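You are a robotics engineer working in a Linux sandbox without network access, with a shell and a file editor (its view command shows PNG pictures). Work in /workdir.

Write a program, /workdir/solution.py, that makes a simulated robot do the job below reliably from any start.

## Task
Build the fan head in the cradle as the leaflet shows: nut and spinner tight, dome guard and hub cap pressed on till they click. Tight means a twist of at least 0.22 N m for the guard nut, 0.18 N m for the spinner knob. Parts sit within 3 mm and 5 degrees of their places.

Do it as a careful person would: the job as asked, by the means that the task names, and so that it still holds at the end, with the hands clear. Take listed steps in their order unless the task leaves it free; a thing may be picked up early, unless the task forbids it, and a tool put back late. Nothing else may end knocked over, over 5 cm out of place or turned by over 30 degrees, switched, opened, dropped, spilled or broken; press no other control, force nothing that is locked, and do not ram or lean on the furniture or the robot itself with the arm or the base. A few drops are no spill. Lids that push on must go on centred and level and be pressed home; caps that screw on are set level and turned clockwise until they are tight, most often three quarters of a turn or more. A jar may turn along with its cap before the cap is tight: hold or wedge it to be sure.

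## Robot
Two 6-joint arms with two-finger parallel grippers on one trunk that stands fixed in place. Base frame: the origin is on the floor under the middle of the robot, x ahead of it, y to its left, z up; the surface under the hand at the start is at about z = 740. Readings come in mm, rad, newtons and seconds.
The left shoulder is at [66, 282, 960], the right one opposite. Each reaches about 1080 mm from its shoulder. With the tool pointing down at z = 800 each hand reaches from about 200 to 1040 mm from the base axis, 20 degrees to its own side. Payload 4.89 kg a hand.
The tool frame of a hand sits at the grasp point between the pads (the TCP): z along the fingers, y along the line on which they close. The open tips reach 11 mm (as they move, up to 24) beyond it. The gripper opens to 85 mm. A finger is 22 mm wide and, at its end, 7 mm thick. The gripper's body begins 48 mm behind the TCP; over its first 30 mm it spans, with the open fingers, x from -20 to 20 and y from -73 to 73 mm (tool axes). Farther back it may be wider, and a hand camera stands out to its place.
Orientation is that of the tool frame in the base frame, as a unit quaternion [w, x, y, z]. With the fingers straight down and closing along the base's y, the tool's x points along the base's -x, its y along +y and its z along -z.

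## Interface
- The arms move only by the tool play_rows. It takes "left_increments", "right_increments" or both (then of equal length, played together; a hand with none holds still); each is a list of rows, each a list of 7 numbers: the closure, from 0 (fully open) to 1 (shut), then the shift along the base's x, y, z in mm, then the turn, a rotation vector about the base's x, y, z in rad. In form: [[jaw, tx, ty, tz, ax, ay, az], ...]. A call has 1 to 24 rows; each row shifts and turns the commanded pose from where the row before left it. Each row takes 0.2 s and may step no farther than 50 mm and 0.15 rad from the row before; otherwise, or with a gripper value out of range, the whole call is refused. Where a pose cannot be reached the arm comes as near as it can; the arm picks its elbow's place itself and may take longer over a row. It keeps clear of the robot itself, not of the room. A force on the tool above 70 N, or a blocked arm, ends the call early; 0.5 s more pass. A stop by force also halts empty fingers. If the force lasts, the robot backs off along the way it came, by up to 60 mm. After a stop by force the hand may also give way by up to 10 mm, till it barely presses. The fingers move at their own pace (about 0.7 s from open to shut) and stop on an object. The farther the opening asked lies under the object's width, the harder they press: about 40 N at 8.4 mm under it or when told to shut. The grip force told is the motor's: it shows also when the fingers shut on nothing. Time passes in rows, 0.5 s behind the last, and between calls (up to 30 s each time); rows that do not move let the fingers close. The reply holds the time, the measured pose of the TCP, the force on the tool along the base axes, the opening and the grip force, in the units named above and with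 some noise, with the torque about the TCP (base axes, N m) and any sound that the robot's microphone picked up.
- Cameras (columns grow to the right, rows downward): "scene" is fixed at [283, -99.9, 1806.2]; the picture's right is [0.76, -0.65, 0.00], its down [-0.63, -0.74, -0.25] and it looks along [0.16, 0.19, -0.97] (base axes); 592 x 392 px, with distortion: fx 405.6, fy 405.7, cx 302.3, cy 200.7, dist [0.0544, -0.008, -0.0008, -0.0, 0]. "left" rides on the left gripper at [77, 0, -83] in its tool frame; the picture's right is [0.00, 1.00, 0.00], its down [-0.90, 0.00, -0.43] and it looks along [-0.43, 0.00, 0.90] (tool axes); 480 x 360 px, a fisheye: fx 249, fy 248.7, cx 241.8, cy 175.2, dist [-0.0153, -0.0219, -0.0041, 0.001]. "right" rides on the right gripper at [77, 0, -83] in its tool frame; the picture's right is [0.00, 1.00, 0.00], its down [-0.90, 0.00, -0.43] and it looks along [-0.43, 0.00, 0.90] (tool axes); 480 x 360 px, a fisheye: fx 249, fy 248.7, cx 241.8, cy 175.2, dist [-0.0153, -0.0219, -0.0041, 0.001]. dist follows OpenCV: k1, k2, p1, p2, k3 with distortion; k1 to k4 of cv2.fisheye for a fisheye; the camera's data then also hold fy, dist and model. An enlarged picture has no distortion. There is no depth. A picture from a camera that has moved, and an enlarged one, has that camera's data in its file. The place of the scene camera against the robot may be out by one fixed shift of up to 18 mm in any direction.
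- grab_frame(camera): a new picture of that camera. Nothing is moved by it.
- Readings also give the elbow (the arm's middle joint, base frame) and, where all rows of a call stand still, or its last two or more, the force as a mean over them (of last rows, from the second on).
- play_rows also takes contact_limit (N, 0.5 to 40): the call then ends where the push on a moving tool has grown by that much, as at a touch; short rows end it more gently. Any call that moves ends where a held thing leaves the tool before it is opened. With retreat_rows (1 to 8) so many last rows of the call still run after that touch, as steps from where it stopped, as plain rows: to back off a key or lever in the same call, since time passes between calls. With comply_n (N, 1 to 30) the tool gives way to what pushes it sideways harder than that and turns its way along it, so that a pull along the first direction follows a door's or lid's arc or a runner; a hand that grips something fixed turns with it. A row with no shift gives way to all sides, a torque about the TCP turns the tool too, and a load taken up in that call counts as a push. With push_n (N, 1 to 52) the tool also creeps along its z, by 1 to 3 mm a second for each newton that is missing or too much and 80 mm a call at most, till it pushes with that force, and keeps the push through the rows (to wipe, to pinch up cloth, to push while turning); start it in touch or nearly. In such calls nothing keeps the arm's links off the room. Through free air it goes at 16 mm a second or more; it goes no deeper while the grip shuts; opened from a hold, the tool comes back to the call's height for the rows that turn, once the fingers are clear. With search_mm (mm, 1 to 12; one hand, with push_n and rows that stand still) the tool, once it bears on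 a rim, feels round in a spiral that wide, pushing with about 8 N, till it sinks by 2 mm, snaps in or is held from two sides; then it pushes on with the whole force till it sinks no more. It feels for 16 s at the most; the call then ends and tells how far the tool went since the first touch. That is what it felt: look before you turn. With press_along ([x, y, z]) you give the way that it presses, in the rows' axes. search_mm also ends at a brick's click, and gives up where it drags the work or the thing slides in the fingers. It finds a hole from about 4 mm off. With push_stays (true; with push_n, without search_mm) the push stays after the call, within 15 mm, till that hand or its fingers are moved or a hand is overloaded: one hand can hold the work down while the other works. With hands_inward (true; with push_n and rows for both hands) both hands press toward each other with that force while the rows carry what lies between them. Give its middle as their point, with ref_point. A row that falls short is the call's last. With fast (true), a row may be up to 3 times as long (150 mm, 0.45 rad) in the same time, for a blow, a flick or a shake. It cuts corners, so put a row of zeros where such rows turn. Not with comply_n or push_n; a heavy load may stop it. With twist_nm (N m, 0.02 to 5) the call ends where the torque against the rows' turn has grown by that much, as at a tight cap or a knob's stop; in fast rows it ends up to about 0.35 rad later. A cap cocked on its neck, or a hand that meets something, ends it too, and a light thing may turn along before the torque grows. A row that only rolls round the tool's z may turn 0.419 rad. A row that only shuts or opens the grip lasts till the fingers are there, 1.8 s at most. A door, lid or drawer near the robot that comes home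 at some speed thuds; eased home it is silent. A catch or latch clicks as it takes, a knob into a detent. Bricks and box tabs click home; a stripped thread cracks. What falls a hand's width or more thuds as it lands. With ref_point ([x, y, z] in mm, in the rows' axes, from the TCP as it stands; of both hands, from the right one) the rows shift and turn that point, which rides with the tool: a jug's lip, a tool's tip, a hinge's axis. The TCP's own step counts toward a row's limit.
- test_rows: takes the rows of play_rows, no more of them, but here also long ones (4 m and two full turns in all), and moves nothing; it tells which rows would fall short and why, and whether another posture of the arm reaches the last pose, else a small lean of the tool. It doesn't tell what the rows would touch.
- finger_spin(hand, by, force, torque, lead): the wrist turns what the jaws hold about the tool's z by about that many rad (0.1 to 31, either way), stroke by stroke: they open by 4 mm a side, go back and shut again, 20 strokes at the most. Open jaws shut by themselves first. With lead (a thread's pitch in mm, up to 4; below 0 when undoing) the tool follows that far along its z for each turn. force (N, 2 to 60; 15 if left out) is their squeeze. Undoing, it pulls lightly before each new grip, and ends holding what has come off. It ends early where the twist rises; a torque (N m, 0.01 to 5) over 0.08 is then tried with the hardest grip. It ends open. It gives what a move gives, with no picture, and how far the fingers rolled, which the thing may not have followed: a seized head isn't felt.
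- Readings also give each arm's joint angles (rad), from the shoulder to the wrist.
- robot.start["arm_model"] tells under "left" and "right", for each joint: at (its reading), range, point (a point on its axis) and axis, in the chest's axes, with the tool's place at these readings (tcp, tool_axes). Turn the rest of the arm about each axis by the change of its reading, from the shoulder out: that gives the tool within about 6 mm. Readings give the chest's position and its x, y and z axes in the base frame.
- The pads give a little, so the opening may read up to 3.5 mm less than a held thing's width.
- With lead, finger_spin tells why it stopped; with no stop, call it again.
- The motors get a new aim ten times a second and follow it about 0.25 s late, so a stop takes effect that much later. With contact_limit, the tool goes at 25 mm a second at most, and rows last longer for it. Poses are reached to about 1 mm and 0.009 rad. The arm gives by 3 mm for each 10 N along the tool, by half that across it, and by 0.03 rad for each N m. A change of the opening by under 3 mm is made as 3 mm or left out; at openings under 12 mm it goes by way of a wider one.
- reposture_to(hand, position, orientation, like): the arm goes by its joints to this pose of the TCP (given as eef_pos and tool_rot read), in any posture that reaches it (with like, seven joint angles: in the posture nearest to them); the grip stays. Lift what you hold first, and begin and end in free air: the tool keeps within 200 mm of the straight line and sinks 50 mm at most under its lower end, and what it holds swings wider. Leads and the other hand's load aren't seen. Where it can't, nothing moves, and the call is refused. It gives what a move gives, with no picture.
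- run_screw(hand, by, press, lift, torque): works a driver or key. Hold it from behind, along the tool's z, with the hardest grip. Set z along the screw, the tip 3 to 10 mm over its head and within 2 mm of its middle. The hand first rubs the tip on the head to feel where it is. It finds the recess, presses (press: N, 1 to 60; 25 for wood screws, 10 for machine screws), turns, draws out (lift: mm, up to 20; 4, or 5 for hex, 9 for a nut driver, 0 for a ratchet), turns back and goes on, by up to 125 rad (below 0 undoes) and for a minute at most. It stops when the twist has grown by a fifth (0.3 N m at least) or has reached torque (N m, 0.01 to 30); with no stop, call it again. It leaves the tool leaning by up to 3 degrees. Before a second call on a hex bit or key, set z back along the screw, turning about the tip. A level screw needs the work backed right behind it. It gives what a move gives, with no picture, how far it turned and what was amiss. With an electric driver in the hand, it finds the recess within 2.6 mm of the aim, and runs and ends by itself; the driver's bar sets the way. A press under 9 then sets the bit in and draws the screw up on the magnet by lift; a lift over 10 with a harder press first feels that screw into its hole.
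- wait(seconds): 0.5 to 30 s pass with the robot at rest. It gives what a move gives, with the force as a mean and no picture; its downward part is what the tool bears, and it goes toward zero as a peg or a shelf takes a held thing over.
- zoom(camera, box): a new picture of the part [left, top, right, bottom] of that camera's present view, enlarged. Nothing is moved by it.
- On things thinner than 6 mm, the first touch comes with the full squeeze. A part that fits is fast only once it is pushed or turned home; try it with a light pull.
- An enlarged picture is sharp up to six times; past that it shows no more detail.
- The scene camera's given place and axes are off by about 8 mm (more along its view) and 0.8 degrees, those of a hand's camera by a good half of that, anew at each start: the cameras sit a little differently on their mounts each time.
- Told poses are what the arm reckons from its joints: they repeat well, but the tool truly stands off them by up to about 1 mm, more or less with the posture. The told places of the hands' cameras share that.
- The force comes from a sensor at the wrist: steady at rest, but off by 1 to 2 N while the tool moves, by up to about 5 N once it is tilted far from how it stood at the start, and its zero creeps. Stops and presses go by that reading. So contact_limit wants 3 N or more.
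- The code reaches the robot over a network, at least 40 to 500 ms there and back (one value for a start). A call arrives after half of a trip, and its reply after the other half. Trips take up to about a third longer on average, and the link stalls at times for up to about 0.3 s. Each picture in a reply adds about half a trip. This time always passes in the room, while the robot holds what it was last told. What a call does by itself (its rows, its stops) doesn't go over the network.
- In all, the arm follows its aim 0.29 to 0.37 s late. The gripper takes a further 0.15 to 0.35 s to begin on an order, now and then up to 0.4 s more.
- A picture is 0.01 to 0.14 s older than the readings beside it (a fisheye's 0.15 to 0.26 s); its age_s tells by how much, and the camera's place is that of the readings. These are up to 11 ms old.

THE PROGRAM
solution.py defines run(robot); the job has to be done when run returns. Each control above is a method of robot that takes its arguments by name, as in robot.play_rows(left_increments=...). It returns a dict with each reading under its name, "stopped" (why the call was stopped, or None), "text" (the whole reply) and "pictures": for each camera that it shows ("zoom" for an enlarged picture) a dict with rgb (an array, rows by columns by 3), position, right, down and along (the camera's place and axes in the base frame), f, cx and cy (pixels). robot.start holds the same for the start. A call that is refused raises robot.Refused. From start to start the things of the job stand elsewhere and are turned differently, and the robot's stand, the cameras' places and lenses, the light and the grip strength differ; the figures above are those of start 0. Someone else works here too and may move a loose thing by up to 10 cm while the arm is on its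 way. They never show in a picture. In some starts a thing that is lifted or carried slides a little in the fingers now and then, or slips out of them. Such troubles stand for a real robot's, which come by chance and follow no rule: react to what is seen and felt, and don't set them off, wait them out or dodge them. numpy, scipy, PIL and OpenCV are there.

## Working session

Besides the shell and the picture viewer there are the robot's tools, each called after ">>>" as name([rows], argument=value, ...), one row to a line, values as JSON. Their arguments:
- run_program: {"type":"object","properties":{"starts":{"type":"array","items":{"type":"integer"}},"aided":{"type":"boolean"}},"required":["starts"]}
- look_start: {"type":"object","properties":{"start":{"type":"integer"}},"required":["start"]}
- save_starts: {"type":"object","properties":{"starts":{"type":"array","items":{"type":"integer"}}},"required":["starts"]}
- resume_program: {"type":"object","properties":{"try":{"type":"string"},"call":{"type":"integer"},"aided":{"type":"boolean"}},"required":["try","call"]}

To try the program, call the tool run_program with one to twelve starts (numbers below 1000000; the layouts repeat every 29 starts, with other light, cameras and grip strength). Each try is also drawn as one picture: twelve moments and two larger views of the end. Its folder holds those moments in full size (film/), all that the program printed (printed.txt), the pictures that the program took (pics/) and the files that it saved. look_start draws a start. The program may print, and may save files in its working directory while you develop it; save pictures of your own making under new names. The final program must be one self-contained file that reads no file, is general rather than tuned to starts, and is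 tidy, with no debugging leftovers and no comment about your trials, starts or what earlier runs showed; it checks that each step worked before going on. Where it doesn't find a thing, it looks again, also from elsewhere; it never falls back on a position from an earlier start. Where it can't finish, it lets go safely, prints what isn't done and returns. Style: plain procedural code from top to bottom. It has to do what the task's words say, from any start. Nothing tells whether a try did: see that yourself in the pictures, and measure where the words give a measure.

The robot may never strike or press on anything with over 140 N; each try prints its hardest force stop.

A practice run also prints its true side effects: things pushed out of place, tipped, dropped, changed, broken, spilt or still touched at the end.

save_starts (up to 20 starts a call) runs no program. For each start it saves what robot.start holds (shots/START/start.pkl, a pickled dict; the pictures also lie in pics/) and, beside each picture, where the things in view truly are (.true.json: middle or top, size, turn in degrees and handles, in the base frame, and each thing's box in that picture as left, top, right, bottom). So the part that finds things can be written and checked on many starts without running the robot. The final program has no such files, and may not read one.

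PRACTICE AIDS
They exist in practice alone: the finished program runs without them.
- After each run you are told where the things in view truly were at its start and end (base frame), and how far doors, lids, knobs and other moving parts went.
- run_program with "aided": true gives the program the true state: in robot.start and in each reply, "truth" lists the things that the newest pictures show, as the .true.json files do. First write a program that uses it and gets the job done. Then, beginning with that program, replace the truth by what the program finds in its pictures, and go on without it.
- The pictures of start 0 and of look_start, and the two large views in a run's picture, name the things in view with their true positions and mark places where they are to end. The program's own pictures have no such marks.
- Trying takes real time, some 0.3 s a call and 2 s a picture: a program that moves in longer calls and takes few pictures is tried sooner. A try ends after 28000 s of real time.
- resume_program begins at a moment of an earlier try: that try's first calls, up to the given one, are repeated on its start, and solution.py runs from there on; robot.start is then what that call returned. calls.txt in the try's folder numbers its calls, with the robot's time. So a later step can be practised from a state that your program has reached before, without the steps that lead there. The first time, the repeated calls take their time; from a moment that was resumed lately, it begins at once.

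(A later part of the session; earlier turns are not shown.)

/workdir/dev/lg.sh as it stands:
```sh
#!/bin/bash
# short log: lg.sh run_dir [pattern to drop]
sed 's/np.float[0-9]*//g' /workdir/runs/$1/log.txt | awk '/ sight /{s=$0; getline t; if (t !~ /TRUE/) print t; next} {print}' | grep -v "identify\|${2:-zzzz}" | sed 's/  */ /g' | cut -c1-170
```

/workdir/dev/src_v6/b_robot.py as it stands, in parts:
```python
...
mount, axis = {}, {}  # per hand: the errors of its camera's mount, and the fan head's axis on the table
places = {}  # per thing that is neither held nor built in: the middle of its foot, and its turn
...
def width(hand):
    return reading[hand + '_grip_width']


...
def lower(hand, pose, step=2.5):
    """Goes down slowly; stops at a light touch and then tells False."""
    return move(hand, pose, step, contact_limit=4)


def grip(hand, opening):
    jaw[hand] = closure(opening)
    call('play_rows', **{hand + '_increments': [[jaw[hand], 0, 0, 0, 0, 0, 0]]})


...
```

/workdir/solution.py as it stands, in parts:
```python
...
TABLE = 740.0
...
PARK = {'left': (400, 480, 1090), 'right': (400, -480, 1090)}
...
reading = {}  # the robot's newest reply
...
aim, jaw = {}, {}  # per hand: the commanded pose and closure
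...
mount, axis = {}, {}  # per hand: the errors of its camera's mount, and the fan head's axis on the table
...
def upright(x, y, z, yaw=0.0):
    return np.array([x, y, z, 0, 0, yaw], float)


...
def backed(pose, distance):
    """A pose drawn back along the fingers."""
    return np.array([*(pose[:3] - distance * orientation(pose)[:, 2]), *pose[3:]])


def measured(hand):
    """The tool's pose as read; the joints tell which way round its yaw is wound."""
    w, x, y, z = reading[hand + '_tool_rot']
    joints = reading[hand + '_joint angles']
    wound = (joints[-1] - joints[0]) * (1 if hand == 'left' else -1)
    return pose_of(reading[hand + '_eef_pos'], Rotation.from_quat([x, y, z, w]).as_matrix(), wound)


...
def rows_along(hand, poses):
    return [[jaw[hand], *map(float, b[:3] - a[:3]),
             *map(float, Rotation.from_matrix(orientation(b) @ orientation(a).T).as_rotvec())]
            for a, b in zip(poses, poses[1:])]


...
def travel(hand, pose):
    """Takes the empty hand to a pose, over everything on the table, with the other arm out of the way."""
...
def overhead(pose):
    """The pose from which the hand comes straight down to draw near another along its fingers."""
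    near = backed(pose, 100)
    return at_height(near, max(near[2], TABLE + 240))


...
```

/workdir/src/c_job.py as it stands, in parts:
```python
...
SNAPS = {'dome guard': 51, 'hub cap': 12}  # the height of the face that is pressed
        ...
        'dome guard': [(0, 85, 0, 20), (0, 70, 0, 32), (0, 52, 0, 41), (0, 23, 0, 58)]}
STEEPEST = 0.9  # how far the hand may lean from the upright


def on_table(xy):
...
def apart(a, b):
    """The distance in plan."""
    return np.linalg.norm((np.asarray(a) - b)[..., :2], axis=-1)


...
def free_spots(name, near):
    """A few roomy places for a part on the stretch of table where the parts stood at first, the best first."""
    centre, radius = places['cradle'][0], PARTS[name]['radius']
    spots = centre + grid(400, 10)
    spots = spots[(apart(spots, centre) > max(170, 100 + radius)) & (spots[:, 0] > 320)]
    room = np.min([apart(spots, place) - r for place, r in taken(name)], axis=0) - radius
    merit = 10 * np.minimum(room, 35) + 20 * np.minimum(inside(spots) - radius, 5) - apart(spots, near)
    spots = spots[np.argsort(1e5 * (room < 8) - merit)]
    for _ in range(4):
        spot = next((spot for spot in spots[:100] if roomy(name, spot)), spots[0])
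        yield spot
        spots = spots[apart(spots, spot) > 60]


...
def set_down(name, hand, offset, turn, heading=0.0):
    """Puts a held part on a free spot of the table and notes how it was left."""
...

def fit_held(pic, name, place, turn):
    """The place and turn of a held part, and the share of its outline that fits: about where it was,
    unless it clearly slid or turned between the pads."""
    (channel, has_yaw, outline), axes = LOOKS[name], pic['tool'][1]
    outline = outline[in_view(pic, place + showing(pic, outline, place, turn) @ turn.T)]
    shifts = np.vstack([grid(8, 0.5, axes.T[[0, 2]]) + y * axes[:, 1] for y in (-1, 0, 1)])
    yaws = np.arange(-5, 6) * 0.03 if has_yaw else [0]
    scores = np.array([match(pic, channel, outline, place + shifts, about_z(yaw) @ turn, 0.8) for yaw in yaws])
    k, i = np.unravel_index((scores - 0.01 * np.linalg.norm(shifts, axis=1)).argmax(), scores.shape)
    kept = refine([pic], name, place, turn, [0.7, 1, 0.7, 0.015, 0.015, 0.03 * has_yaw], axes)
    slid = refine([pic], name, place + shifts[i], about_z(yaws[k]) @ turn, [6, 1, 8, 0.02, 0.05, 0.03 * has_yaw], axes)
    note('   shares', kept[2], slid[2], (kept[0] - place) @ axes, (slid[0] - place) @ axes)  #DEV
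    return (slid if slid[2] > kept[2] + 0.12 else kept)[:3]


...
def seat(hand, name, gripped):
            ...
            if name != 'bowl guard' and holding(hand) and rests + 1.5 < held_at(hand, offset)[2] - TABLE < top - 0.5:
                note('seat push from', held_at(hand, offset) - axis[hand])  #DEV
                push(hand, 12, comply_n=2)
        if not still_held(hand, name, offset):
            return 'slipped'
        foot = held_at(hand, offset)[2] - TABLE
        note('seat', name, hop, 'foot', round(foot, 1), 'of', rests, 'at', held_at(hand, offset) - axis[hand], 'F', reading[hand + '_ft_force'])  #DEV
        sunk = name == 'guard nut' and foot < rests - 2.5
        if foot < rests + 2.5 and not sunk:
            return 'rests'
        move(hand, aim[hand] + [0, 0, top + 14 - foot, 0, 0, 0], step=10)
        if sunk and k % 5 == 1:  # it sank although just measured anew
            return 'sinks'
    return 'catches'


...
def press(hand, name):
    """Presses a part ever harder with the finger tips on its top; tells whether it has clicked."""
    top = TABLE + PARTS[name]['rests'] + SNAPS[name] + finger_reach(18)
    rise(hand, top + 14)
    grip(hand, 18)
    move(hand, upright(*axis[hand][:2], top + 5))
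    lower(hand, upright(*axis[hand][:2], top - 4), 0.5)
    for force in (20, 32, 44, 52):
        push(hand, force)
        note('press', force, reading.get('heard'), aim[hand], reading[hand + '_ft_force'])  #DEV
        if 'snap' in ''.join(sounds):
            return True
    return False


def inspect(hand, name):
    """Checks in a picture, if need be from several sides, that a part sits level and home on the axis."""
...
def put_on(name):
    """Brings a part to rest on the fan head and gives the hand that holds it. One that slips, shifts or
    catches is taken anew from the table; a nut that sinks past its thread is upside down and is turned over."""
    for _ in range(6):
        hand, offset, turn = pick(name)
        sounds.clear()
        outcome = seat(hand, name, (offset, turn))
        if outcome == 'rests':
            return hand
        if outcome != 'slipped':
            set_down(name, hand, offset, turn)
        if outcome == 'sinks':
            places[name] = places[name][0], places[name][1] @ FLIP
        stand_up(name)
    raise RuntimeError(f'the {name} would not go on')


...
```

```bash
cd /workdir && cat src/b_robot.py src/z_dev.py
```

```text
# ---------------------------------------------------------------- moving and looking

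DOWN = np.diag([-1.0, 1.0, -1.0])
CAMERA = np.array([77.0, 0.0, -83.0])  # a hand's camera in its tool's frame
CAMERA_AXES = np.array([[0, 1, 0], [-0.903, 0, -0.429], [-0.429, 0, 0.903]]).T
PARK = {'left': (400, 480, 1090), 'right': (400, -480, 1090)}

# The state of the run. A pose is (x, y, z, lean about x, lean about y, yaw) of a tool pointing down.
robot = None
reading = {}  # the robot's newest reply
sounds = []  # what was heard since the present part was picked up
aim, jaw = {}, {}  # per hand: the commanded pose and closure
hold = {}  # per hand: the figures of its present grip
mount, axis = {}, {}  # per hand: the errors of its camera's mount, and the fan head's axis on the table
places = {}  # per thing that is neither held nor built in: the middle of its foot, and its turn
stood = []  # the discs of table that the things covered at first, as (place, radius)
done = []  # the parts that are built in


def orientation(pose):
    return rot([pose[3], pose[4], 0]) @ about_z(pose[5]) @ DOWN


def pose_of(position, axes, near_yaw):
    lean = np.cross(axes[:, 2], UP)
    lean *= 1 / np.sinc(np.arccos(np.clip(-axes[2, 2], -1, 1)) / np.pi)
    level = rot(-lean) @ axes @ DOWN
    yaw = np.arctan2(level[1, 0], level[0, 0])
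    return np.array([*position, *lean[:2], near_yaw + (yaw - near_yaw + np.pi) % (2 * np.pi) - np.pi])


def upright(x, y, z, yaw=0.0):
    return np.array([x, y, z, 0, 0, yaw], float)


def at_height(pose, z):
    return np.array([*pose[:2], z, *pose[3:]])


def backed(pose, distance):
    """A pose drawn back along the fingers."""
    return np.array([*(pose[:3] - distance * orientation(pose)[:, 2]), *pose[3:]])


def measured(hand):
    """The tool's pose as read; the joints tell which way round its yaw is wound."""
    w, x, y, z = reading[hand + '_tool_rot']
    joints = reading[hand + '_joint angles']
    wound = (joints[-1] - joints[0]) * (1 if hand == 'left' else -1)
    return pose_of(reading[hand + '_eef_pos'], Rotation.from_quat([x, y, z, w]).as_matrix(), wound)


def width(hand):
    return reading[hand + '_grip_width']


def call(control, **arguments):
    reply = getattr(robot, control)(**arguments)
    reading.clear()
    reading.update(reply)
    sounds.append(reading.get('heard') or '')
    log(control, arguments)  #DEV


def closure(opening):
    return float(np.clip(1 - opening / 85, 0, 1))


def rows_along(hand, poses):
    return [[jaw[hand], *map(float, b[:3] - a[:3]),
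             *map(float, Rotation.from_matrix(orientation(b) @ orientation(a).T).as_rotvec())]
            for a, b in zip(poses, poses[1:])]


def move(hand, pose, step=40.0, **options):
    """Takes the tool to a pose in a straight line; tells whether it got there."""
    change = pose - aim[hand]
    count = int(max(np.linalg.norm(change[:3]) / step, np.linalg.norm(change[3:]) / 0.13)) + 1
    rows = rows_along(hand, list(np.linspace(aim[hand], pose, count + 1)) + [pose] * (0 if options else 2))
    for first in range(0, len(rows), 24):
        call('play_rows', **{hand + '_increments': rows[first:first + 24]}, **options)
        if reading['stopped'] or 'out of reach' in reading['text']:
            break
    error = measured(hand) - pose
    arrived = not reading['stopped'] and np.linalg.norm(error[:3]) < 3 and np.linalg.norm(error[3:]) < 0.03
    aim[hand] = pose + (0.3 if arrived else 1) * error
    return arrived


def rise(hand, z):
    """Goes straight up, also past the stop that comes when the fingers leave a thing."""
    pose = at_height(aim[hand], z)
    for _ in range(2):
        if aim[hand][2] < z - 3:
            move(hand, pose)


def withdraw(hand):
    """Draws the open hand back along its fingers, also past the stop that comes when they leave a thing."""
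    pose = backed(aim[hand], 100)
    if not move(hand, pose, 15):
        move(hand, pose, 15)


def lower(hand, pose, step=2.5):
    """Goes down slowly; stops at a light touch and then tells False."""
    return move(hand, pose, step, contact_limit=4)


def grip(hand, opening):
    jaw[hand] = closure(opening)
    call('play_rows', **{hand + '_increments': [[jaw[hand], 0, 0, 0, 0, 0, 0]]})


def push(hand, force, **options):
    """Presses along the fingers with a force."""
    call('play_rows', **{hand + '_increments': [[jaw[hand], 0, 0, 0, 0, 0, 0]] * 8}, push_n=force, **options)
    aim[hand] = measured(hand)


def reachable(hand, *poses):
    reply = robot.test_rows(**{hand + '_increments': rows_along(hand, [aim[hand], *poses])})
    'short' in reply['text'] and note('test', reply['text'][:200])  #DEV
    return 'in reach' in reply['text'] and 'short' not in reply['text']


def park(hand):
    if np.linalg.norm(aim[hand][:3] - PARK[hand]) > 10:
        rise(hand, PARK[hand][2])
        if not (move(hand, upright(*PARK[hand])) or move(hand, upright(*PARK[hand]))):
            raise RuntimeError(f'the {hand} arm could not be taken out of the way')


def travel(hand, pose):
    """Takes the empty hand to a pose, over everything on the table, with the other arm out of the way."""
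    park('right' if hand == 'left' else 'left')
    height = max(pose[2], TABLE + 200 + 70 * max(np.hypot(*pose[3:5]), np.hypot(*aim[hand][3:5])))
    rise(hand, height)
    move(hand, at_height(pose, np.clip(aim[hand][2], height, height + 100)))
    return move(hand, pose)


def look(hand, point=None, radius=0):
    """An enlarged picture of what lies within a radius of a point, or of all in front of the fingers."""
    lens = robot.start['pictures'][hand]
    rows, columns = lens['rgb'].shape[:2]
    pose = measured(hand)
    centre, half = np.array([lens['cx'], 120.0]), 120.0
    if point is not None:
        ray = ((point - pose[:3]) @ orientation(pose) - CAMERA) @ CAMERA_AXES
        across = np.hypot(*ray[:2]) + 1e-9
        centre = [lens['cx'], lens['cy']] + ray[:2] / across * np.arctan2(across, ray[2]) * lens['f']
        half = np.clip(np.arctan(radius / np.linalg.norm(ray)) * lens['f'], 45, 130)
    centre = np.clip(centre, half, [columns - half, rows - half])
    box = [int(v) for v in (*(centre - half), *(centre + half))]
    shot = robot.zoom(camera=hand, box=box)['pictures']['zoom']
    pic = dict(prepare(shot, mount[hand]), tool=(pose[:3], orientation(pose), width(hand)))
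    keep(hand, shot, pic)  #DEV
    return pic


def views(hand, poses, point=None, radius=0):
    """A picture from each of the poses, which are kept clear of the robot's trunk."""
    pics = []
    for pose in poses:
        pose[0] = max(pose[0], 330)
        if pics:
            move(hand, pose)
        else:
            travel(hand, pose)
        pics.append(look(hand, point, radius))
    return pics


# ---- development only
import pickle, time
np.set_printoptions(precision=2, suppress=True, linewidth=200)
_log = open('log.txt', 'w', buffering=1)
_n = [0]
_names = {'motor': 'fan motor', 'impeller': 'fan impeller'}
_truth = {}


def note(*words):
    print(f"[{reading.get('t', 0):6.1f}]", *[round(float(w), 2) if isinstance(w, (float, np.floating)) else w for w in words], file=_log)
    if words[0] in ('sight', 'in hand', 'inspect') and _truth:
        t = _truth.get(_names.get(words[1], words[1]))
        print('            TRUE', t and (t['centre'][:2], t['foot_top_z'], 'tilt', t['tilt'], 'yaw', t['yaw']), file=_log)


def log(control, arguments):
    known = ('t:', 'left_', 'right_', 'chest', 'left joints', 'right joints', 'fingers rolled', 'strokes', 'stopped: the twist')
    extra = [l[:200] for l in reading['text'].split('\n') if l and not l.startswith(known) and 'changed by as much' not in l]
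    if extra:
        note('   !', control, extra)
    now = {t['name']: t for t in reading.get('truth') or []}
    for k, t in now.items():
        if 'tilt' not in t or 'centre' not in t:
            continue
        state = np.array([*t['centre'], t['tilt']], float)
        held = _held[1] and k == _names.get(_held[1], _held[1])
        if held:
            tool = measured(_held[0])
            rel = np.array([*((state[:3] - tool[:3]) @ orientation(tool)), state[3], (t['yaw'] - np.degrees(tool[5]) + 180) % 360 - 180])
            if _held[2] is None or abs(rel - _held[2]).max() > 2.1:
                note('   HELD', k, rel, 'tool', tool, 'w', width(_held[0]))
                _held[2] = rel
        elif k in _last and abs(state - _last[k]).max() > 2.1:
            note('   MOVED', k, _last[k], '->', state, t['foot_top_z'])
        _last[k] = state


_held = [None, None, None]
_last = {}


def watch(hand, name):
    _held[:] = [hand, name, None]


def keep(hand, shot, pic):
    import sys
    f = sys._getframe(2)
    _n[0] += 1
    if f.f_code.co_name == 'views':
        f = f.f_back
    name = f.f_locals.get('name', '')
    pickle.dump(dict(shot, hand=hand, tool=pic['tool'], mount=mount[hand], name=name, t=reading['t'], truth=dict(_truth),
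                     axis=axis.get(hand), places=dict(places), done=list(done), state={k: f.f_locals[k] for k in ('offset', 'turn', 'place', 'before', 'height', 'around', 'core', 'margin') if k in f.f_locals}),
                open(f"p{_n[0]:03d}_{f.f_code.co_name}_{name.split(' ')[0]}.pkl", 'wb'))


_run = run


def run(the_robot):
    zoom = the_robot.zoom

    class Proxy:
        def __getattr__(self, k):
            return getattr(the_robot, k)

        def zoom(self, **k):
            r = zoom(**k)
            _truth.clear()
            _truth.update({t['name']: t for t in r.get('truth') or []})
            return r
    _run(Proxy())
    note('END', done, time.process_time())
```

```bash
cd /workdir && sed -n 400,470p src/c_job.py
```

```text
            pose[2] += max(0, TABLE + 2 - hand_points(pose, hold[hand]['width'])[:12, 2].min())
            room = min(clearance(backed(pose, back), hold[hand]['opening'], things) for back in (0, 50, 100))
            merit = min(room, 20) + 100 * abs(kept) - 2 * abs(yaw - heading) - abs(yaw - aim[hand][5])
            options.append((merit, room, pose))
    return first_in_reach(hand, best_first(options), 6)


# ---------------------------------------------------------------- picking up and putting down
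# A held part's offset and turn are the middle of its foot and its axes in the tool's frame.

def holding(hand):
    return abs(width(hand) - hold[hand]['width']) < 3.5 and width(hand) > 1.2


def held_at(hand, offset):
    tool = measured(hand)
    return tool[:3] + orientation(tool) @ offset


def take(name, standing, avoided):
    """One go at gripping a part at its noted place. Gives the hand, the offset and the turn; or
    None, and adds the pose that failed to the avoided ones."""
    place, turn = places[name]
    hand = hand_for(place)
    part = hold[hand] = hold_for(name, turn)
    pose = choose_grasp(hand, name, avoided[-2:])
    jaw[hand] = closure(part['opening'])
    ready = (travel(hand, overhead(pose)) and lower(hand, backed(pose, 100), 10)
             and lower(hand, backed(pose, part['height'] - part['tips'] + 14), 4))
    if ready and standing:
        moved = sight(hand, name)
        ready = moved is not None and moved < 3
        if ready:
            shift = np.pad(places[name][0] - place, (0, 3))
            pose = pose + shift
            move(hand, aim[hand] + shift)
    if ready and (lower(hand, pose) or np.linalg.norm(measured(hand)[:3] - pose[:3]) < 5):
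        grip(hand, 0)
        if holding(hand):
            tool, (place, turn) = measured(hand), places.pop(name)
            watch(hand, name)  #DEV
            return hand, (place - tool[:3]) @ orientation(tool), orientation(tool).T @ turn
        grip(hand, part['opening'])
    note('MISSED', name, ready, measured(hand) - pose, width(hand))  #DEV
    avoided.append(pose)
    withdraw(hand)
    return None


def let_go(hand):
    """Opens a hand that is shut; if it holds something, only after lowering that till it stands."""
    if jaw[hand] == 1:
        aim[hand] = measured(hand)
        if width(hand) > 1.2:
            lower(hand, at_height(aim[hand], TABLE + 20))
        grip(hand, width(hand) + 20)


def still_held(hand, name, offset):
    """Tells whether a part is still in the fingers; if not, notes that it is to be looked for from there."""
    if holding(hand):
        return True
    note('SLIPPED', name, held_at(hand, offset))  #DEV
    watch(None, None)  #DEV
    places[name] = on_table(held_at(hand, offset)) + 50 * UP, np.eye(3)
    let_go(hand)
    return False


def carrying_height(hand, name, offset, turn, start, goal):
    """How high the tool has to be for the hand and a held part to clear all between two poses."""
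```

```bash
cd /workdir && dev/lg.sh 042_start73 | cut -c1-200 | head -120
```

```text
[ 35.1] calibrated left [440.74 120.07 740. ] 0.03 0.98 [-3.9 -1.04 6.42 1.65 2.84 -0.3 ]
[ 63.7] calibrated right [440.21 119.72 740. ] 0.14 1.0 [-0.47 -4.41 -3.07 -7.46 -8. -3.23]
[ 90.9] moving spinner knob from [528.4 103.6 740. ]
[ 103.7] grasp spinner knob [529.99 104.84 765.78 0. -0. 0. ] room 15.67
[ 116.7] MOVED spinner knob [529. 105. 748. 0.] -> [574. 30. 748. 0.] [740.0, 756.0]
[ 116.7] MISSED spinner knob False [ 0.51 0.26 28.22 0. 0. 0. ] 42.5
[ 164.3] grasp spinner knob [575.15 30.31 765.78 0. 0. 0.7 ] room 11.67
[ 184.4] set down spinner knob lean 0.0 at [ 390.37 -120.27 766.54 0. 0. 0. ]
[ 186.2] HELD spinner knob [ 0.22 0.03 18.3 0. 39.12] tool [574.2 30.2 840.3 -0. 0. 0.7] w 25.5
[ 220.8] grasp motor [277.99 218.01 822.09 0. -0. 0. ] room 72.27
[ 241.5] HELD fan motor [ 0.8 0.35 25.1 0. 167.11] tool [277.8 218.5 875.1 0.01 -0. -0. ] w 19.6
[ 243.7] shares 0.93 0.95 [ 0.24 0.42 -0.15] [ 0.3 0.38 -0.32]
[ 243.7] in hand motor was [-0.28 -0.02 82.3 ] now [-0.04 0.4 82.15] tilt [ 0.01 -0.1 ] yaw 89.72 at [439.82 120.56 792.25]
 TRUE ([439.0, 120.0], [792.0, 906.0], 'tilt', 0, 'yaw', 180.0)
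[ 252.0] seat motor [0. 0. 0.] foot 8.2 of 8 at [0.08 0.09 8.15] F [0.3, -0.2, -2.6]
[ 258.5] inspect motor [ 0.01 -0.18 1.12] [ 0.19 -0.25] 0.96
 TRUE ([440.0, 120.0], [748.0, 862.0], 'tilt', 0, 'yaw', -180.0)
[ 264.0] grasp bowl guard [482.96 203.62 795.13 0. -0. 0. ] room 15.23
[ 284.0] HELD bowl guard [ 0.36 78.37 34.84 0. 106.34] tool [483.1 203.7 937. -0. 0.01 -0.01] w 3.7
[ 286.2] shares 0.88 0.87 [-1.73 -0.76 -1.01] [-1.74 -0.83 -1.08]
[ 286.2] in hand bowl guard was [ 0.9 78.8 54.95] now [-0.83 78.04 53.94] tilt [ 0.12 -0.42] yaw 0.57 at [441.69 119.63 882.34]
 TRUE ([441.0, 120.0], [881.0, 922.0], 'tilt', 0, 'yaw', 106.0)
[ 300.8] seat bowl guard [0. 0. 0.] foot 62.2 of 63 at [ 0.38 -0.17 62.18] F [0.6, -0.4, 0.8]
[ 307.4] inspect bowl guard [ 0.17 -0.01 0.33] [-0.14 0.08] 0.84
 TRUE ([440.0, 120.0], [803.0, 842.0], 'tilt', 0, 'yaw', 106.0)
[ 313.5] test left hand would fall short: row 2, 3 (row 2: the arm would meet the robot's body; short by 11.0 mm and 0.0 rad; another posture of the arm reaches the last 
[ 313.5] test left hand would fall short: row 3 (row 3: the arm would meet the robot's body; short by 94.0 mm and 0.0 rad; another posture of the arm reaches the last pos
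[ 313.5] test left hand would fall short: row 2, 3 (row 2: the arm would meet the robot's body; short by 41.0 mm and 0.0 rad; another posture of the arm reaches the last 
[ 313.5] test left hand would fall short: row 3 (row 3: the arm would meet the robot's body; short by 94.0 mm and 0.0 rad; another posture of the arm reaches the last pos
[ 313.5] test left hand would fall short: row 2, 3 (row 2: the arm would meet the robot's body; short by 51.0 mm and 0.0 rad; another posture of the arm reaches the last 
[ 313.5] test left hand would fall short: row 3 (row 3: the arm would meet the robot's body; short by 94.0 mm and 0.0 rad; another posture of the arm reaches the last pos
[ 313.5] test left hand would fall short: row 2, 3 (row 2: the arm would meet the robot's body; short by 49.0 mm and 0.0 rad; no clear posture reaches the last pose from 
[ 313.5] test left hand would fall short: row 3 (row 3: the arm would meet the robot's body; short by 94.0 mm and 0.0 rad; another posture of the arm reaches the last pos
[ 313.5] test left hand would fall short: row 2, 3 (row 2: the arm would meet the robot's body; short by 51.0 mm and 0.0 rad; another posture of the arm reaches the last 
[ 313.5] test left hand would fall short: row 3 (row 3: the arm would meet the robot's body; short by 94.0 mm and 0.0 rad; another posture of the arm reaches the last pos
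[ 313.5] test left hand would fall short: row 2, 3 (row 2: the arm would meet the robot's body; short by 43.0 mm and 0.0 rad; another posture of the arm reaches the last 
[ 313.5] test left hand would fall short: row 3 (row 3: the arm would meet the robot's body; short by 94.0 mm and 0.0 rad; another posture of the arm reaches the last pos
[ 313.5] test left hand would fall short: row 2, 3 (row 2: the arm would meet the robot's body; short by 16.0 mm and 0.0 rad; another posture of the arm reaches the last 
[ 313.5] test left hand would fall short: row 3 (row 3: the arm would meet the robot's body; short by 94.0 mm and 0.0 rad; another posture of the arm reaches the last pos
[ 313.5] test left hand would fall short: row 3 (row 3: the arm would meet the robot's body; short by 95.0 mm and 0.0 rad; another posture of the arm reaches the last pos
[ 313.5] test left hand would fall short: row 3 (row 3: the arm would meet the robot's body; short by 94.0 mm and 0.0 rad; another posture of the arm reaches the last pos
[ 313.5] test left hand would fall short: row 3 (row 3: the arm would meet the robot's body; short by 95.0 mm and 0.0 rad; another posture of the arm reaches the last pos
[ 313.5] test left hand would fall short: row 3 (row 3: the arm would meet the robot's body; short by 95.0 mm and 0.0 rad; another posture of the arm reaches the last pos
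[ 313.5] test left hand would fall short: row 3 (row 3: the arm would meet the robot's body; short by 95.0 mm and 0.0 rad; another posture of the arm reaches the last pos
[ 313.5] test left hand would fall short: row 3 (row 3: the arm would meet the robot's body; short by 95.0 mm and 0.0 rad; another posture of the arm reaches the last pos
[ 313.5] test left hand would fall short: row 3 (row 3: the arm would meet the robot's body; short by 95.0 mm and 0.0 rad; another posture of the arm reaches the last pos
[ 313.5] test left hand would fall short: row 3 (row 3: the arm would meet the robot's body; short by 95.0 mm and 0.0 rad; another posture of the arm reaches the last pos
[ 313.5] test left hand would fall short: row 3 (row 3: the arm would meet the robot's body; short by 95.0 mm and 0.0 rad; another posture of the arm reaches the last pos
[ 313.5] test left hand would fall short: row 3 (row 3: the arm would meet the robot's body; short by 95.0 mm and 0.0 rad; another posture of the arm reaches the last pos
[ 313.5] test left hand would fall short: row 3 (row 3: the arm would meet the robot's body; short by 95.0 mm and 0.0 rad; another posture of the arm reaches the last pos
[ 313.5] test left hand would fall short: row 3 (row 3: the arm would meet the robot's body; short by 95.0 mm and 0.0 rad; another posture of the arm reaches the last pos
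[ 313.5] test left hand would fall short: row 3 (row 3: the arm would meet the robot's body; short by 95.0 mm and 0.0 rad; another posture of the arm reaches the last pos
[ 313.5] test left hand would fall short: row 3 (row 3: the arm would meet the robot's body; short by 95.0 mm and 0.0 rad; another posture of the arm reaches the last pos
[ 313.5] test left hand would fall short: row 3 (row 3: the arm would meet the robot's body; short by 95.0 mm and 0.0 rad; another posture of the arm reaches the last pos
[ 313.5] test left hand would fall short: row 1, 2, 3 (row 1: joint 6 at its end (1 is at the shoulder); short by 3.0 mm and 0.052 rad; another posture of the arm reaches
[ 313.5] test left hand would fall short: row 3 (row 3: the arm would meet the robot's body; short by 95.0 mm and 0.0 rad; another posture of the arm reaches the last pos
[ 313.5] test left hand would fall short: row 1, 2, 3 (row 1: joint 6 at its end (1 is at the shoulder); short by 5.0 mm and 0.209 rad; another posture of the arm reaches
[ 313.5] test left hand would fall short: row 3 (row 3: the arm would meet the robot's body; short by 95.0 mm and 0.0 rad; another posture of the arm reaches the last pos
[ 313.5] test left hand would fall short: row 1, 2, 3 (row 1: joint 6 at its end (1 is at the shoulder); short by 9.0 mm and 0.384 rad; another posture of the arm reaches
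[ 313.5] test left hand would fall short: row 3 (row 3: the arm would meet the robot's body; short by 95.0 mm and 0.0 rad; another posture of the arm reaches the last pos
[ 313.5] test left hand would fall short: row 2, 3 (row 2: the arm would meet the robot's body; short by 11.0 mm and 0.0 rad; another posture of the arm reaches the last 
[ 313.5] test left hand would fall short: row 3 (row 3: the arm would meet the robot's body; short by 94.0 mm and 0.0 rad; another posture of the arm reaches the last pos
[ 313.5] test left hand would fall short: row 2, 3 (row 2: the arm would meet the robot's body; short by 41.0 mm and 0.0 rad; another posture of the arm reaches the last 
[ 313.5] test left hand would fall short: row 3 (row 3: the arm would meet the robot's body; short by 15.0 mm and 0.0 rad; no clear posture reaches the last pose from her
[ 313.5] test left hand would fall short: row 3 (row 3: the arm would meet the robot's body; short by 94.0 mm and 0.0 rad; another posture of the arm reaches the last pos
[ 313.5] test left hand would fall short: row 2, 3 (row 2: the arm would meet the robot's body; short by 51.0 mm and 0.0 rad; another posture of the arm reaches the last 
[ 313.5] test left hand would fall short: row 3 (row 3: the arm would meet the robot's body; short by 14.0 mm and 0.0 rad; no clear posture reaches the last pose from her
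[ 313.5] test left hand would fall short: row 3 (row 3: the arm would meet the robot's body; short by 17.0 mm and 0.0 rad; no clear posture reaches the last pose from her
[ 313.5] test left hand would fall short: row 3 (row 3: the arm would meet the robot's body; short by 94.0 mm and 0.0 rad; another posture of the arm reaches the last pos
[ 313.5] test left hand would fall short: row 2, 3 (row 2: the arm would meet the robot's body; short by 49.0 mm and 0.0 rad; no clear posture reaches the last pose from 
[ 313.5] test left hand would fall short: row 3 (row 3: the arm would meet the robot's body; short by 17.0 mm and 0.0 rad; no clear posture reaches the last pose from her
[ 313.5] test left hand would fall short: row 3 (row 3: the arm would meet the robot's body; short by 22.0 mm and 0.0 rad; no clear posture reaches the last pose from her
[ 313.5] test left hand would fall short: row 1, 2, 3 (row 1: the arm would meet the robot's body; short by 8.0 mm and 0.017 rad; no clear posture reaches the last pose f
[ 313.5] test left hand would fall short: row 3 (row 3: the arm would meet the robot's body; short by 94.0 mm and 0.0 rad; another posture of the arm reaches the last pos
[ 313.5] test left hand would fall short: row 2, 3 (row 2: the arm would meet the robot's body; short by 51.0 mm and 0.0 rad; another posture of the arm reaches the last 
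[ 313.5] test left hand would fall short: row 3 (row 3: the arm would meet the robot's body; short by 22.0 mm and 0.0 rad; no clear posture reaches the last pose from her
[ 313.5] test left hand would fall short: row 3 (row 3: the arm would meet the robot's body; short by 27.0 mm and 0.0 rad; no clear posture reaches the last pose from her
[ 313.5] test left hand would fall short: row 2, 3 (row 2: the arm would meet the robot's body; short by 110.0 mm and 0.0 rad; no clear posture reaches the last pose from
[ 313.5] test left hand would fall short: row 1, 2, 3 (row 1: the arm would meet the robot's body; short by 14.0 mm and 0.052 rad; no clear posture reaches the last pose 
[ 313.5] test left hand would fall short: row 3 (row 3: the arm would meet the robot's body; short by 94.0 mm and 0.0 rad; another posture of the arm reaches the last pos
[ 313.5] test left hand would fall short: row 2, 3 (row 2: the arm would meet the robot's body; short by 43.0 mm and 0.0 rad; another posture of the arm reaches the last 
[ 313.5] test left hand would fall short: row 3 (row 3: the arm would meet the robot's body; short by 28.0 mm and 0.0 rad; no clear posture reaches the last pose from her
[ 313.5] test left hand would fall short: row 3 (row 3: the arm would meet the robot's body; short by 34.0 mm and 0.0 rad; no clear posture reaches the last pose from her
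[ 313.5] test left hand would fall short: row 2, 3 (row 2: the arm would meet the robot's body; short by 111.0 mm and 0.0 rad; no clear posture reaches the last pose from
[ 313.5] test left hand would fall short: row 1, 2, 3 (row 1: the arm would meet the robot's body; short by 17.0 mm and 0.087 rad; no clear posture reaches the last pose 
[ 313.5] test left hand would fall short: row 3 (row 3: the arm would meet the robot's body; short by 94.0 mm and 0.0 rad; another posture of the arm reaches the last pos
[ 313.5] test left hand would fall short: row 2, 3 (row 2: the arm would meet the robot's body; short by 16.0 mm and 0.0 rad; another posture of the arm reaches the last 
[ 313.5] test left hand would fall short: row 3 (row 3: the arm would meet the robot's body; short by 37.0 mm and 0.0 rad; no clear posture reaches the last pose from her
[ 313.5] test left hand would fall short: row 3 (row 3: the arm would meet the robot's body; short by 42.0 mm and 0.0 rad; no clear posture reaches the last pose from her
[ 313.5] test left hand would fall short: row 2, 3 (row 2: the arm would meet the robot's body; short by 105.0 mm and 0.0 rad; no clear posture reaches the last pose from
[ 313.5] test left hand would fall short: row 1, 2, 3 (row 1: the arm would meet the robot's body; short by 19.0 mm and 0.14 rad; no clear posture reaches the last pose f
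[ 313.5] test left hand would fall short: row 3 (row 3: the arm would meet the robot's body; short by 94.0 mm and 0.0 rad; another posture of the arm reaches the last pos
[ 313.5] test left hand would fall short: row 3 (row 3: the arm would meet the robot's body; short by 95.0 mm and 0.0 rad; another posture of the arm reaches the last pos
[ 313.5] test left hand would fall short: row 3 (row 3: the arm would meet the robot's body; short by 47.0 mm and 0.0 rad; no clear posture reaches the last pose from her
[ 313.5] test left hand would fall short: row 3 (row 3: the arm would meet the robot's body; short by 52.0 mm and 0.0 rad; another posture of the arm reaches the last pos
[ 313.5] grasp guard nut [276.08 384.47 766.94 0. 0.4 0. ] room 15.63
[ 341.9] set down guard nut lean 0.4 at [327.07 369.96 768.11 0. 0.4 0. ]
[ 343.6] HELD guard nut [ -1.33 0.5 23.02 0. -137. ] tool [276.8 384.5 788.7 0. 0.4 0. ] w 38.9
[ 358.2] test left hand would fall short: row 3 (row 3: the arm would meet the robot's body; short by 34.0 mm and 0.0 rad; no clear posture reaches the last pose from her
[ 358.2] test left hand would fall short: row 3 (row 3: the arm would meet the robot's body; short by 34.0 mm and 0.0 rad; no clear posture reaches the last pose from her
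[ 358.2] test left hand would fall short: row 3 (row 3: the arm would meet the robot's body; short by 34.0 mm and 0.0 rad; no clear posture reaches the last pose from her
[ 358.2] test left hand would fall short: row 3 (row 3: the arm would meet the robot's body; short by 34.0 mm and 0.0 rad; no clear posture reaches the last pose from her
[ 358.2] test left hand would fall short: row 3 (row 3: the arm would meet the robot's body; short by 34.0 mm and 0.0 rad; no clear posture reaches the last pose from her
[ 358.2] test left hand would fall short: row 3 (row 3: the arm would meet the robot's body; short by 34.0 mm and 0.0 rad; no clear posture reaches the last pose from her
[ 358.2] test left hand would fall short: row 3 (row 3: the arm would meet the robot's body; short by 34.0 mm and 0.0 rad; no clear posture reaches the last pose from her
[ 358.2] test left hand would fall short: row 3 (row 3: the arm would meet the robot's body; short by 34.0 mm and 0.0 rad; no clear posture reaches the last pose from her
[ 358.2] test left hand would fall short: row 3 (row 3: the arm would meet the robot's body; short by 34.0 mm and 0.0 rad; no clear posture reaches the last pose from her
[ 358.2] test left hand would fall short: row 3 (row 3: the arm would meet the robot's body; short by 34.0 mm and 0.0 rad; no clear posture reaches the last pose from her
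[ 358.2] test left hand would fall short: row 3 (row 3: the arm would meet the robot's body; short by 34.0 mm and 0.0 rad; no clear posture reaches the last pose from her
[ 358.2] test left hand would fall short: row 3 (row 3: the arm would meet the robot's body; short by 34.0 mm and 0.0 rad; no clear posture reaches the last pose from her
[ 358.2] test left hand would fall short: row 3 (row 3: the arm would meet the robot's body; short by 34.0 mm and 0.0 rad; no clear posture reaches the last pose from her
[ 358.2] test left hand would fall short: row 3 (row 3: the arm would meet the robot's body; short by 33.0 mm and 0.0 rad; no clear posture reaches the last pose from her
[ 358.2] test left hand would fall short: row 3 (row 3: the arm would meet the robot's body; short by 34.0 mm and 0.0 rad; no clear posture reaches the last pose from her
[ 358.2] test left hand would fall short: row 3 (row 3: the arm would meet the robot's body; short by 33.0 mm and 0.0 rad; no clear posture reaches the last pose from her
[ 358.2] test left hand would fall short: row 3 (row 3: the arm would meet the robot's body; short by 34.0 mm and 0.0 rad; no clear posture reaches the last pose from her
[ 358.2] test left hand would fall short: row 3 (row 3: the arm would meet the robot's body; short by 33.0 mm and 0.0 rad; no clear posture reaches the last pose from her
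[ 358.2] test left hand would fall short: row 3 (row 3: the arm would meet the robot's body; short by 34.0 mm and 0.0 rad; no clear posture reaches the last pose from her
[ 358.2] test left hand would fall short: row 3 (row 3: the arm would meet the robot's body; short by 33.0 mm and 0.0 rad; no clear posture reaches the last pose from her
[ 358.2] test left hand would fall short: row 3 (row 3: the arm would meet the robot's body; short by 34.0 mm and 0.0 rad; no clear posture reaches the last pose from her
[ 358.2] test left hand would fall short: row 3 (row 3: the arm would meet the robot's body; short by 33.0 mm and 0.0 rad; no clear posture reaches the last pose from her
```

```bash
cd /workdir && dev/lg.sh 042_start73 'test left' | cut -c1-200 | sed -n '22,80p'; grep -m3 "test left" runs/042_start73/log.txt | cut -c1-300; grep -c "test left" runs/0*/log.txt | grep -v ":0" | head -40
```

```text
 TRUE ([441.0, 120.0], [881.0, 922.0], 'tilt', 0, 'yaw', 106.0)
[ 300.8] seat bowl guard [0. 0. 0.] foot 62.2 of 63 at [ 0.38 -0.17 62.18] F [0.6, -0.4, 0.8]
[ 307.4] inspect bowl guard [ 0.17 -0.01 0.33] [-0.14 0.08] 0.84
 TRUE ([440.0, 120.0], [803.0, 842.0], 'tilt', 0, 'yaw', 106.0)
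[ 313.5] grasp guard nut [276.08 384.47 766.94 0. 0.4 0. ] room 15.63
[ 341.9] set down guard nut lean 0.4 at [327.07 369.96 768.11 0. 0.4 0. ]
[ 343.6] HELD guard nut [ -1.33 0.5 23.02 0. -137. ] tool [276.8 384.5 788.7 0. 0.4 0. ] w 38.9
[ 358.2] grasp guard nut [323.18 369.68 766.17 0. 0.2 0. ] room 16.5
[ 382.2] set down guard nut lean 0.2 at [322.57 369.84 766.84 0. 0.2 0. ]
[ 383.8] HELD guard nut [ -0.32 0.46 20.45 0. -136.12] tool [322.8 370.5 787.1 0. 0.2 0. ] w 38.9
[ 398.0] grasp guard nut [322.64 370.06 766.17 0. 0.2 0. ] room 16.5
[ 421.7] set down guard nut lean 0.2 at [322.41 369.48 766.15 0. 0.2 0. ]
[ 423.3] HELD guard nut [ 0.16 -0.44 19.2 0. -136. ] tool [321.9 370.4 785.8 0. 0.2 0. ] w 38.9
[ 437.4] grasp guard nut [323.17 369.47 766.17 0. 0.2 0. ] room 16.5
[ 461.6] set down guard nut lean 0.19 at [322.57 369.51 766.13 0. 0.19 0. ]
[ 463.2] HELD guard nut [ -0.47 0.2 18.97 0. -135. ] tool [322.2 368.8 785.7 0. 0.19 0. ] w 38.9
[ 477.5] grasp guard nut [323.19 369.72 766.17 0. 0.2 0. ] room 16.5
[ 501.8] set down guard nut lean 0.2 at [322.84 369.64 766.17 0. 0.2 0. ]
[ 503.4] HELD guard nut [ -0.14 0.2 19.77 0. -135.12] tool [322.8 369.8 785.4 -0. 0.2 0. ] w 38.9
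[ 517.5] grasp guard nut [323.16 369.79 766.17 0. 0.2 0. ] room 16.5
[ 541.8] set down guard nut lean 0.2 at [322.81 369.41 766.16 0. 0.2 0. ]
[ 543.4] HELD guard nut [ -0.65 -0.3 19.45 0. -135. ] tool [322.2 369.3 786.2 0. 0.2 0. ] w 38.9
[ 557.5] grasp guard nut [322.89 369.46 766.17 0. 0.2 0. ] room 16.5
[ 581.5] set down guard nut lean 0.2 at [322.71 369.36 766.16 0. 0.2 0. ]
[ 583.1] HELD guard nut [ -0.61 0.34 19.26 0. -135.23] tool [322.2 369.7 786. -0. 0.2 0. ] w 38.9
[ 597.3] grasp guard nut [322.68 369.63 766.17 0. 0.2 0. ] room 16.5
[ 621.5] set down guard nut lean 0.2 at [322.86 369.55 766.16 0. 0.2 0. ]
[ 623.0] HELD guard nut [ 1.1 0.26 19.4 0. -135. ] tool [322.9 369.7 785.8 0. 0.2 0. ] w 38.5
[ 632.4] STOPPED the guard nut could not be picked up
[ 634.8] END ['motor', 'bowl guard'] 26.73
[ 313.5] test left hand would fall short: row 2, 3 (row 2: the arm would meet the robot's body; short by 11.0 mm and 0.0 rad; another posture of the arm reaches the last pose)
[ 313.5] test left hand would fall short: row 3 (row 3: the arm would meet the robot's body; short by 94.0 mm and 0.0 rad; another posture of the arm reaches the last pose)
[ 313.5] test left hand would fall short: row 2, 3 (row 2: the arm would meet the robot's body; short by 41.0 mm and 0.0 rad; another posture of the arm reaches the last pose)
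runs/029_start15/log.txt:35
runs/030_start15/log.txt:36
runs/030_start24/log.txt:7
runs/030_start28/log.txt:160
runs/034_start0/log.txt:53
runs/035_start4/log.txt:1
runs/035_start5/log.txt:16
runs/036_start8/log.txt:1
runs/037_start3/log.txt:2
runs/037_start4/log.txt:2
runs/037_start5/log.txt:68
runs/037_start8/log.txt:3
runs/038_start44/log.txt:146
runs/038_start50/log.txt:1
runs/038_start52/log.txt:140
runs/042_start73/log.txt:336
```

```bash
cd /workdir && cat build.sh && cat > dev/x_map.py <<'EOF'


def run(the_robot):
    global robot
    robot = the_robot
    reading.update(robot.start)
    for hand in PARK:
        aim[hand], jaw[hand], mount[hand] = measured(hand), 0.0, np.zeros(6)
    for hand, sign in ('left', 1), ('right', -1):
        travel(hand, upright(450, sign * 150, TABLE + 240))
        print(hand)
        for y in range(-40, 601, 40):
            row = ''
            for x in range(200, 421, 20):
                pose = upright(x, sign * y, TABLE + 24)
                reply = robot.test_rows(**{hand + '_increments': rows_along(hand, [aim[hand], overhead(pose), backed(pose, 100), pose])})
                row += ' .' if 'short' not in reply['text'] else ' X'
            print(f'{sign * y:5d}', row)
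EOF
./build.sh dev dev/x_map.py && tail -5 solution.py
```

```text
#!/bin/bash
cd /workdir
if [ "$1" = final ]; then cat src/a_vision.py src/a_tumble.py src/b_robot.py src/c_job.py | grep -v '#DEV$' > solution.py
else cat src/a_vision.py src/a_tumble.py src/b_robot.py src/c_job.py src/z_dev.py $2 > solution.py; fi
python3 -m py_compile solution.py && wc -l solution.py
1473 solution.py
            for x in range(200, 421, 20):
                pose = upright(x, sign * y, TABLE + 24)
                reply = robot.test_rows(**{hand + '_increments': rows_along(hand, [aim[hand], overhead(pose), backed(pose, 100), pose])})
                row += ' .' if 'short' not in reply['text'] else ' X'
            print(f'{sign * y:5d}', row)
```

>>> run_program(starts=[73], aided=true)

```text
start 73: the program ran to its end; ended at 58 s after 415 calls; force stops 0; side effects: none; picture: runs/043_start73/film.png
truly, at the start (base frame, mm): fan motor middle [277.0, 218.0, 797.0], turned 167.0 degrees; bowl guard middle [482.0, 282.0, 759.0], turned 107.0 degrees; fan impeller middle [306.0, -22.0, 754.0], turned -4.0 degrees; guard nut middle [269.0, 384.0, 746.0], turned -137.0 degrees; spinner knob middle [529.0, 105.0, 748.0], turned 73.0 degrees; dome guard middle [510.0, -63.0, 769.0], turned -87.0 degrees; hub cap middle [295.0, -147.0, 746.0], turned -105.0 degrees; leaflet middle [730.0, 204.0, 873.0], turned -85.0 degrees; blue plug middle [435.0, 621.0, 747.0], turned -90.0 degrees; green plug middle [380.0, 621.0, 747.0], turned -90.0 degrees; red plug middle [325.0, 609.0, 747.0], turned -90.0 degrees; yellow plug middle [270.0, 609.0, 747.0], turned -90.0 degrees
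truly, at the end (base frame, mm): fan motor middle [277.0, 218.0, 797.0], turned 167.0 degrees; bowl guard middle [482.0, 282.0, 759.0], turned 107.0 degrees; fan impeller middle [306.0, -22.0, 754.0], turned -4.0 degrees; guard nut middle [269.0, 384.0, 746.0], turned -137.0 degrees; spinner knob middle [529.0, 105.0, 748.0], turned 73.0 degrees; dome guard middle [510.0, -63.0, 769.0], turned -87.0 degrees; hub cap middle [295.0, -147.0, 746.0], turned -105.0 degrees; green plug middle [380.0, 621.0, 747.0], turned -90.0 degrees; blue plug middle [435.0, 621.0, 747.0], turned -90.0 degrees; red plug middle [325.0, 609.0, 747.0], turned -90.0 degrees; yellow plug middle [270.0, 609.0, 747.0], turned -90.0 degrees
left
  -40  . . . . . . . . . . . .
    0  . . . . . . . . . . . .
   40  . . . . . . . . . . . .
   80  . . . . . . . . . . . .
  120  . . . . . . . . . . . .
  160  . . . . . . . . . . . .
  200  X X . . . . . . . . . .
  240  X X X X . . . . . . . .
  280  X X X X X . . . . . . .
  320  X X X X X X . . . . . .
  360  X X X X X X X . . . . .
  400  X X X X X X X . . . . .
  440  X X X X X X X . . . . .
  480  X X X X X X X . . . . .
  520  X X X X X X . . . . . .
  560  X X X X X . . . . . . .
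  600  X X X X . . . . . . . .
right
   40  . . . . . . . . . . . .
    0  . . . . . . . . . . . .
  -40  . . . . . . . . . . . .
  -80  . . . . . . . . . . . .
 -120  . . . . . . . . . . . .
 -160  . . . . . . . . . . . .
 -200  X X . . . . . . . . . .
 -240  X X X X . . . . . . . .
 -280  X X X X X . . . . . . .
 -320  X X X X X X . . . . . .
 -360  X X X X X X X . . . . .
 -400  X X X X X X X . . . . .
 -440  X X X X X X X . . . . .
 -480  X X X X X X X . . . . .
 -520  X X X X X X . . . . . .
 -560  X X X X X . . . . . . .
 -600  X X X X . . . . . . . .
```

```bash
cd /workdir && python3 - <<'EOF'
p='src/c_job.py'
s=open(p).read()
def rep(a,b):
    global s
    assert s.count(a)==1,(a,s.count(a))
    s=s.replace(a,b)
rep("""STEEPEST = 0.9  # how far the hand may lean from the upright
""","""STEEPEST = 0.9  # how far the hand may lean from the upright
ARM_ROOT = np.array([66, 415, 0])  # within 280 mm of this spot or its mirror image an upright hand can't come down
""")
rep("""    spots = spots[(apart(spots, centre) > max(170, 100 + radius)) & (spots[:, 0] > 320)]
""","""    spots = spots[(spots[:, 0] > 320) & (apart(abs(spots), ARM_ROOT) > 300)]
    spots = spots[apart(spots, centre) > max(170, 100 + radius)]
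""")
rep("""        aim[hand] = measured(hand)
        if width(hand) > 1.2:
            lower(""","""        aim[hand] = measured(hand)
        grip(hand, 0)
        if width(hand) > 1.2:
            lower(""")
rep("""def fit_held(pic""","""def clicked():
    return 'snap' in ''.join(sounds)


def fit_held(pic""")
rep("""        if foot < rests + 2.5 and not sunk:
""","""        if (foot < rests + 2.5 and not sunk) or clicked():
""")
rep("""        if 'snap' in ''.join(sounds):
            return True
""","""        if clicked():
            return True
""")
rep("""    \"\"\"Brings a part to rest on the fan head and gives the hand that holds it. One that slips, shifts or
    catches is taken anew from the table; a nut that sinks past its thread is upside down and is turned over.\"\"\"
""","""    \"\"\"Brings a part to rest on the fan head and gives the hand that is over it. One that slips, shifts or
    catches is taken anew from the table, except for a snap fit that has dropped right into its place.
    A nut that sinks past its thread is upside down and is turned over.\"\"\"
""")
rep("""        if outcome != 'slipped':
            set_down(name, hand, offset, turn)
""","""        if outcome != 'slipped':
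            set_down(name, hand, offset, turn)
        elif name in SNAPS and apart(places[name][0], axis[hand]) < 15 and (clicked() or inspect(hand, name)):
            del places[name]
            return hand
""")
open(p,'w').write(s)
EOF
./build.sh && cat dev/x_resume.py; grep -n "" runs/042_start72/calls.txt | awk -F: '$1>1' | grep -n " 9[45][0-9]\.[0-9]" | head -20
```

```text
1466 solution.py


_pick=pick
_first=[1]
def pick(name):
    if _first:
        _first.clear()
        hold['right']=hold_for(name,np.eye(3))
        return 'right',np.array([0,0,25.]),orientation(measured('right')).T
    return _pick(name)
def _run(the_robot):
    global robot
    robot=the_robot
    reading.update(robot.start)
    robot.start['pictures']=dict(robot.start.get('pictures') or {})
    for hand in PARK:
        aim[hand], jaw[hand] = measured(hand), 0.0
        robot.start['pictures'][hand]=robot.grab_frame(camera=hand)['pictures'][hand]
    jaw['right']=1.0
    mount['right'],mount['left']=np.array([0.6456136606345733, 1.8233351675020273, 5.067870592003761, 0.00438628717732501, 0.0015930463711279113, 0.0046265847131615]),np.array([0.24080066281823748, 2.7833087347908965, 5.596978180719155, 0.0002338107395830223, 0.0006134680877292639, 0.0014054167925667284])
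    axis['right'],axis['left']=np.array([490.7785088210377, -30.174042691733952, 740.0]),np.array([490.2632002700079, -29.880313634943484, 740.0])
    places['cradle']=np.array([490.7785088210377, -30.174042691733952, 740.0]),np.array([[0.9999965108770833, 0.0026416346566608536, 0.0], [-0.0026416346566608536, 0.9999965108770833, 0.0], [0.0, 0.0, 1.0]])
    stood.extend([(np.array([490.7785088210377, -30.174042691733952, 740.0]),PARTS.get('cradle',dict(radius=41))['radius']), (np.array([533.0, -253.7, 740.0]),PARTS.get('dome guard',dict(radius=41))['radius']), (np.array([541.6, 131.3, 740.0]),PARTS.get('bowl guard',dict(radius=41))['radius']), (np.array([321.40000000000003, -191.4, 740.0]),PARTS.get('impeller',dict(radius=41))['radius']), (np.array([381.40000000000003, 164.40000000000003, 740.0]),PARTS.get('motor',dict(radius=41))['radius']), (np.array([325.0, 63.599999999999994, 740.0]),PARTS.get('guard nut',dict(radius=41))['radius']), (np.array([556.7, -14.499999999999998, 740.0]),PARTS.get('hub cap',dict(radius=41))['radius']), (np.array([447.3, -110.2, 740.0]),PARTS.get('spinner knob',dict(radius=41))['radius'])])
    done.extend(list(PARTS)[:6])
    install('hub cap')
301:302:302 941.7 s play_rows
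302:303:303 943.9 s play_rows
303:304:304 946.5 s play_rows
304:305:305 946.8 s zoom
305:306:306 948.5 s play_rows
306:307:307 952.9 s play_rows
307:308:308 954.4 s play_rows
308:309:309 955.9 s play_rows
309:310:310 958.3 s play_rows
```

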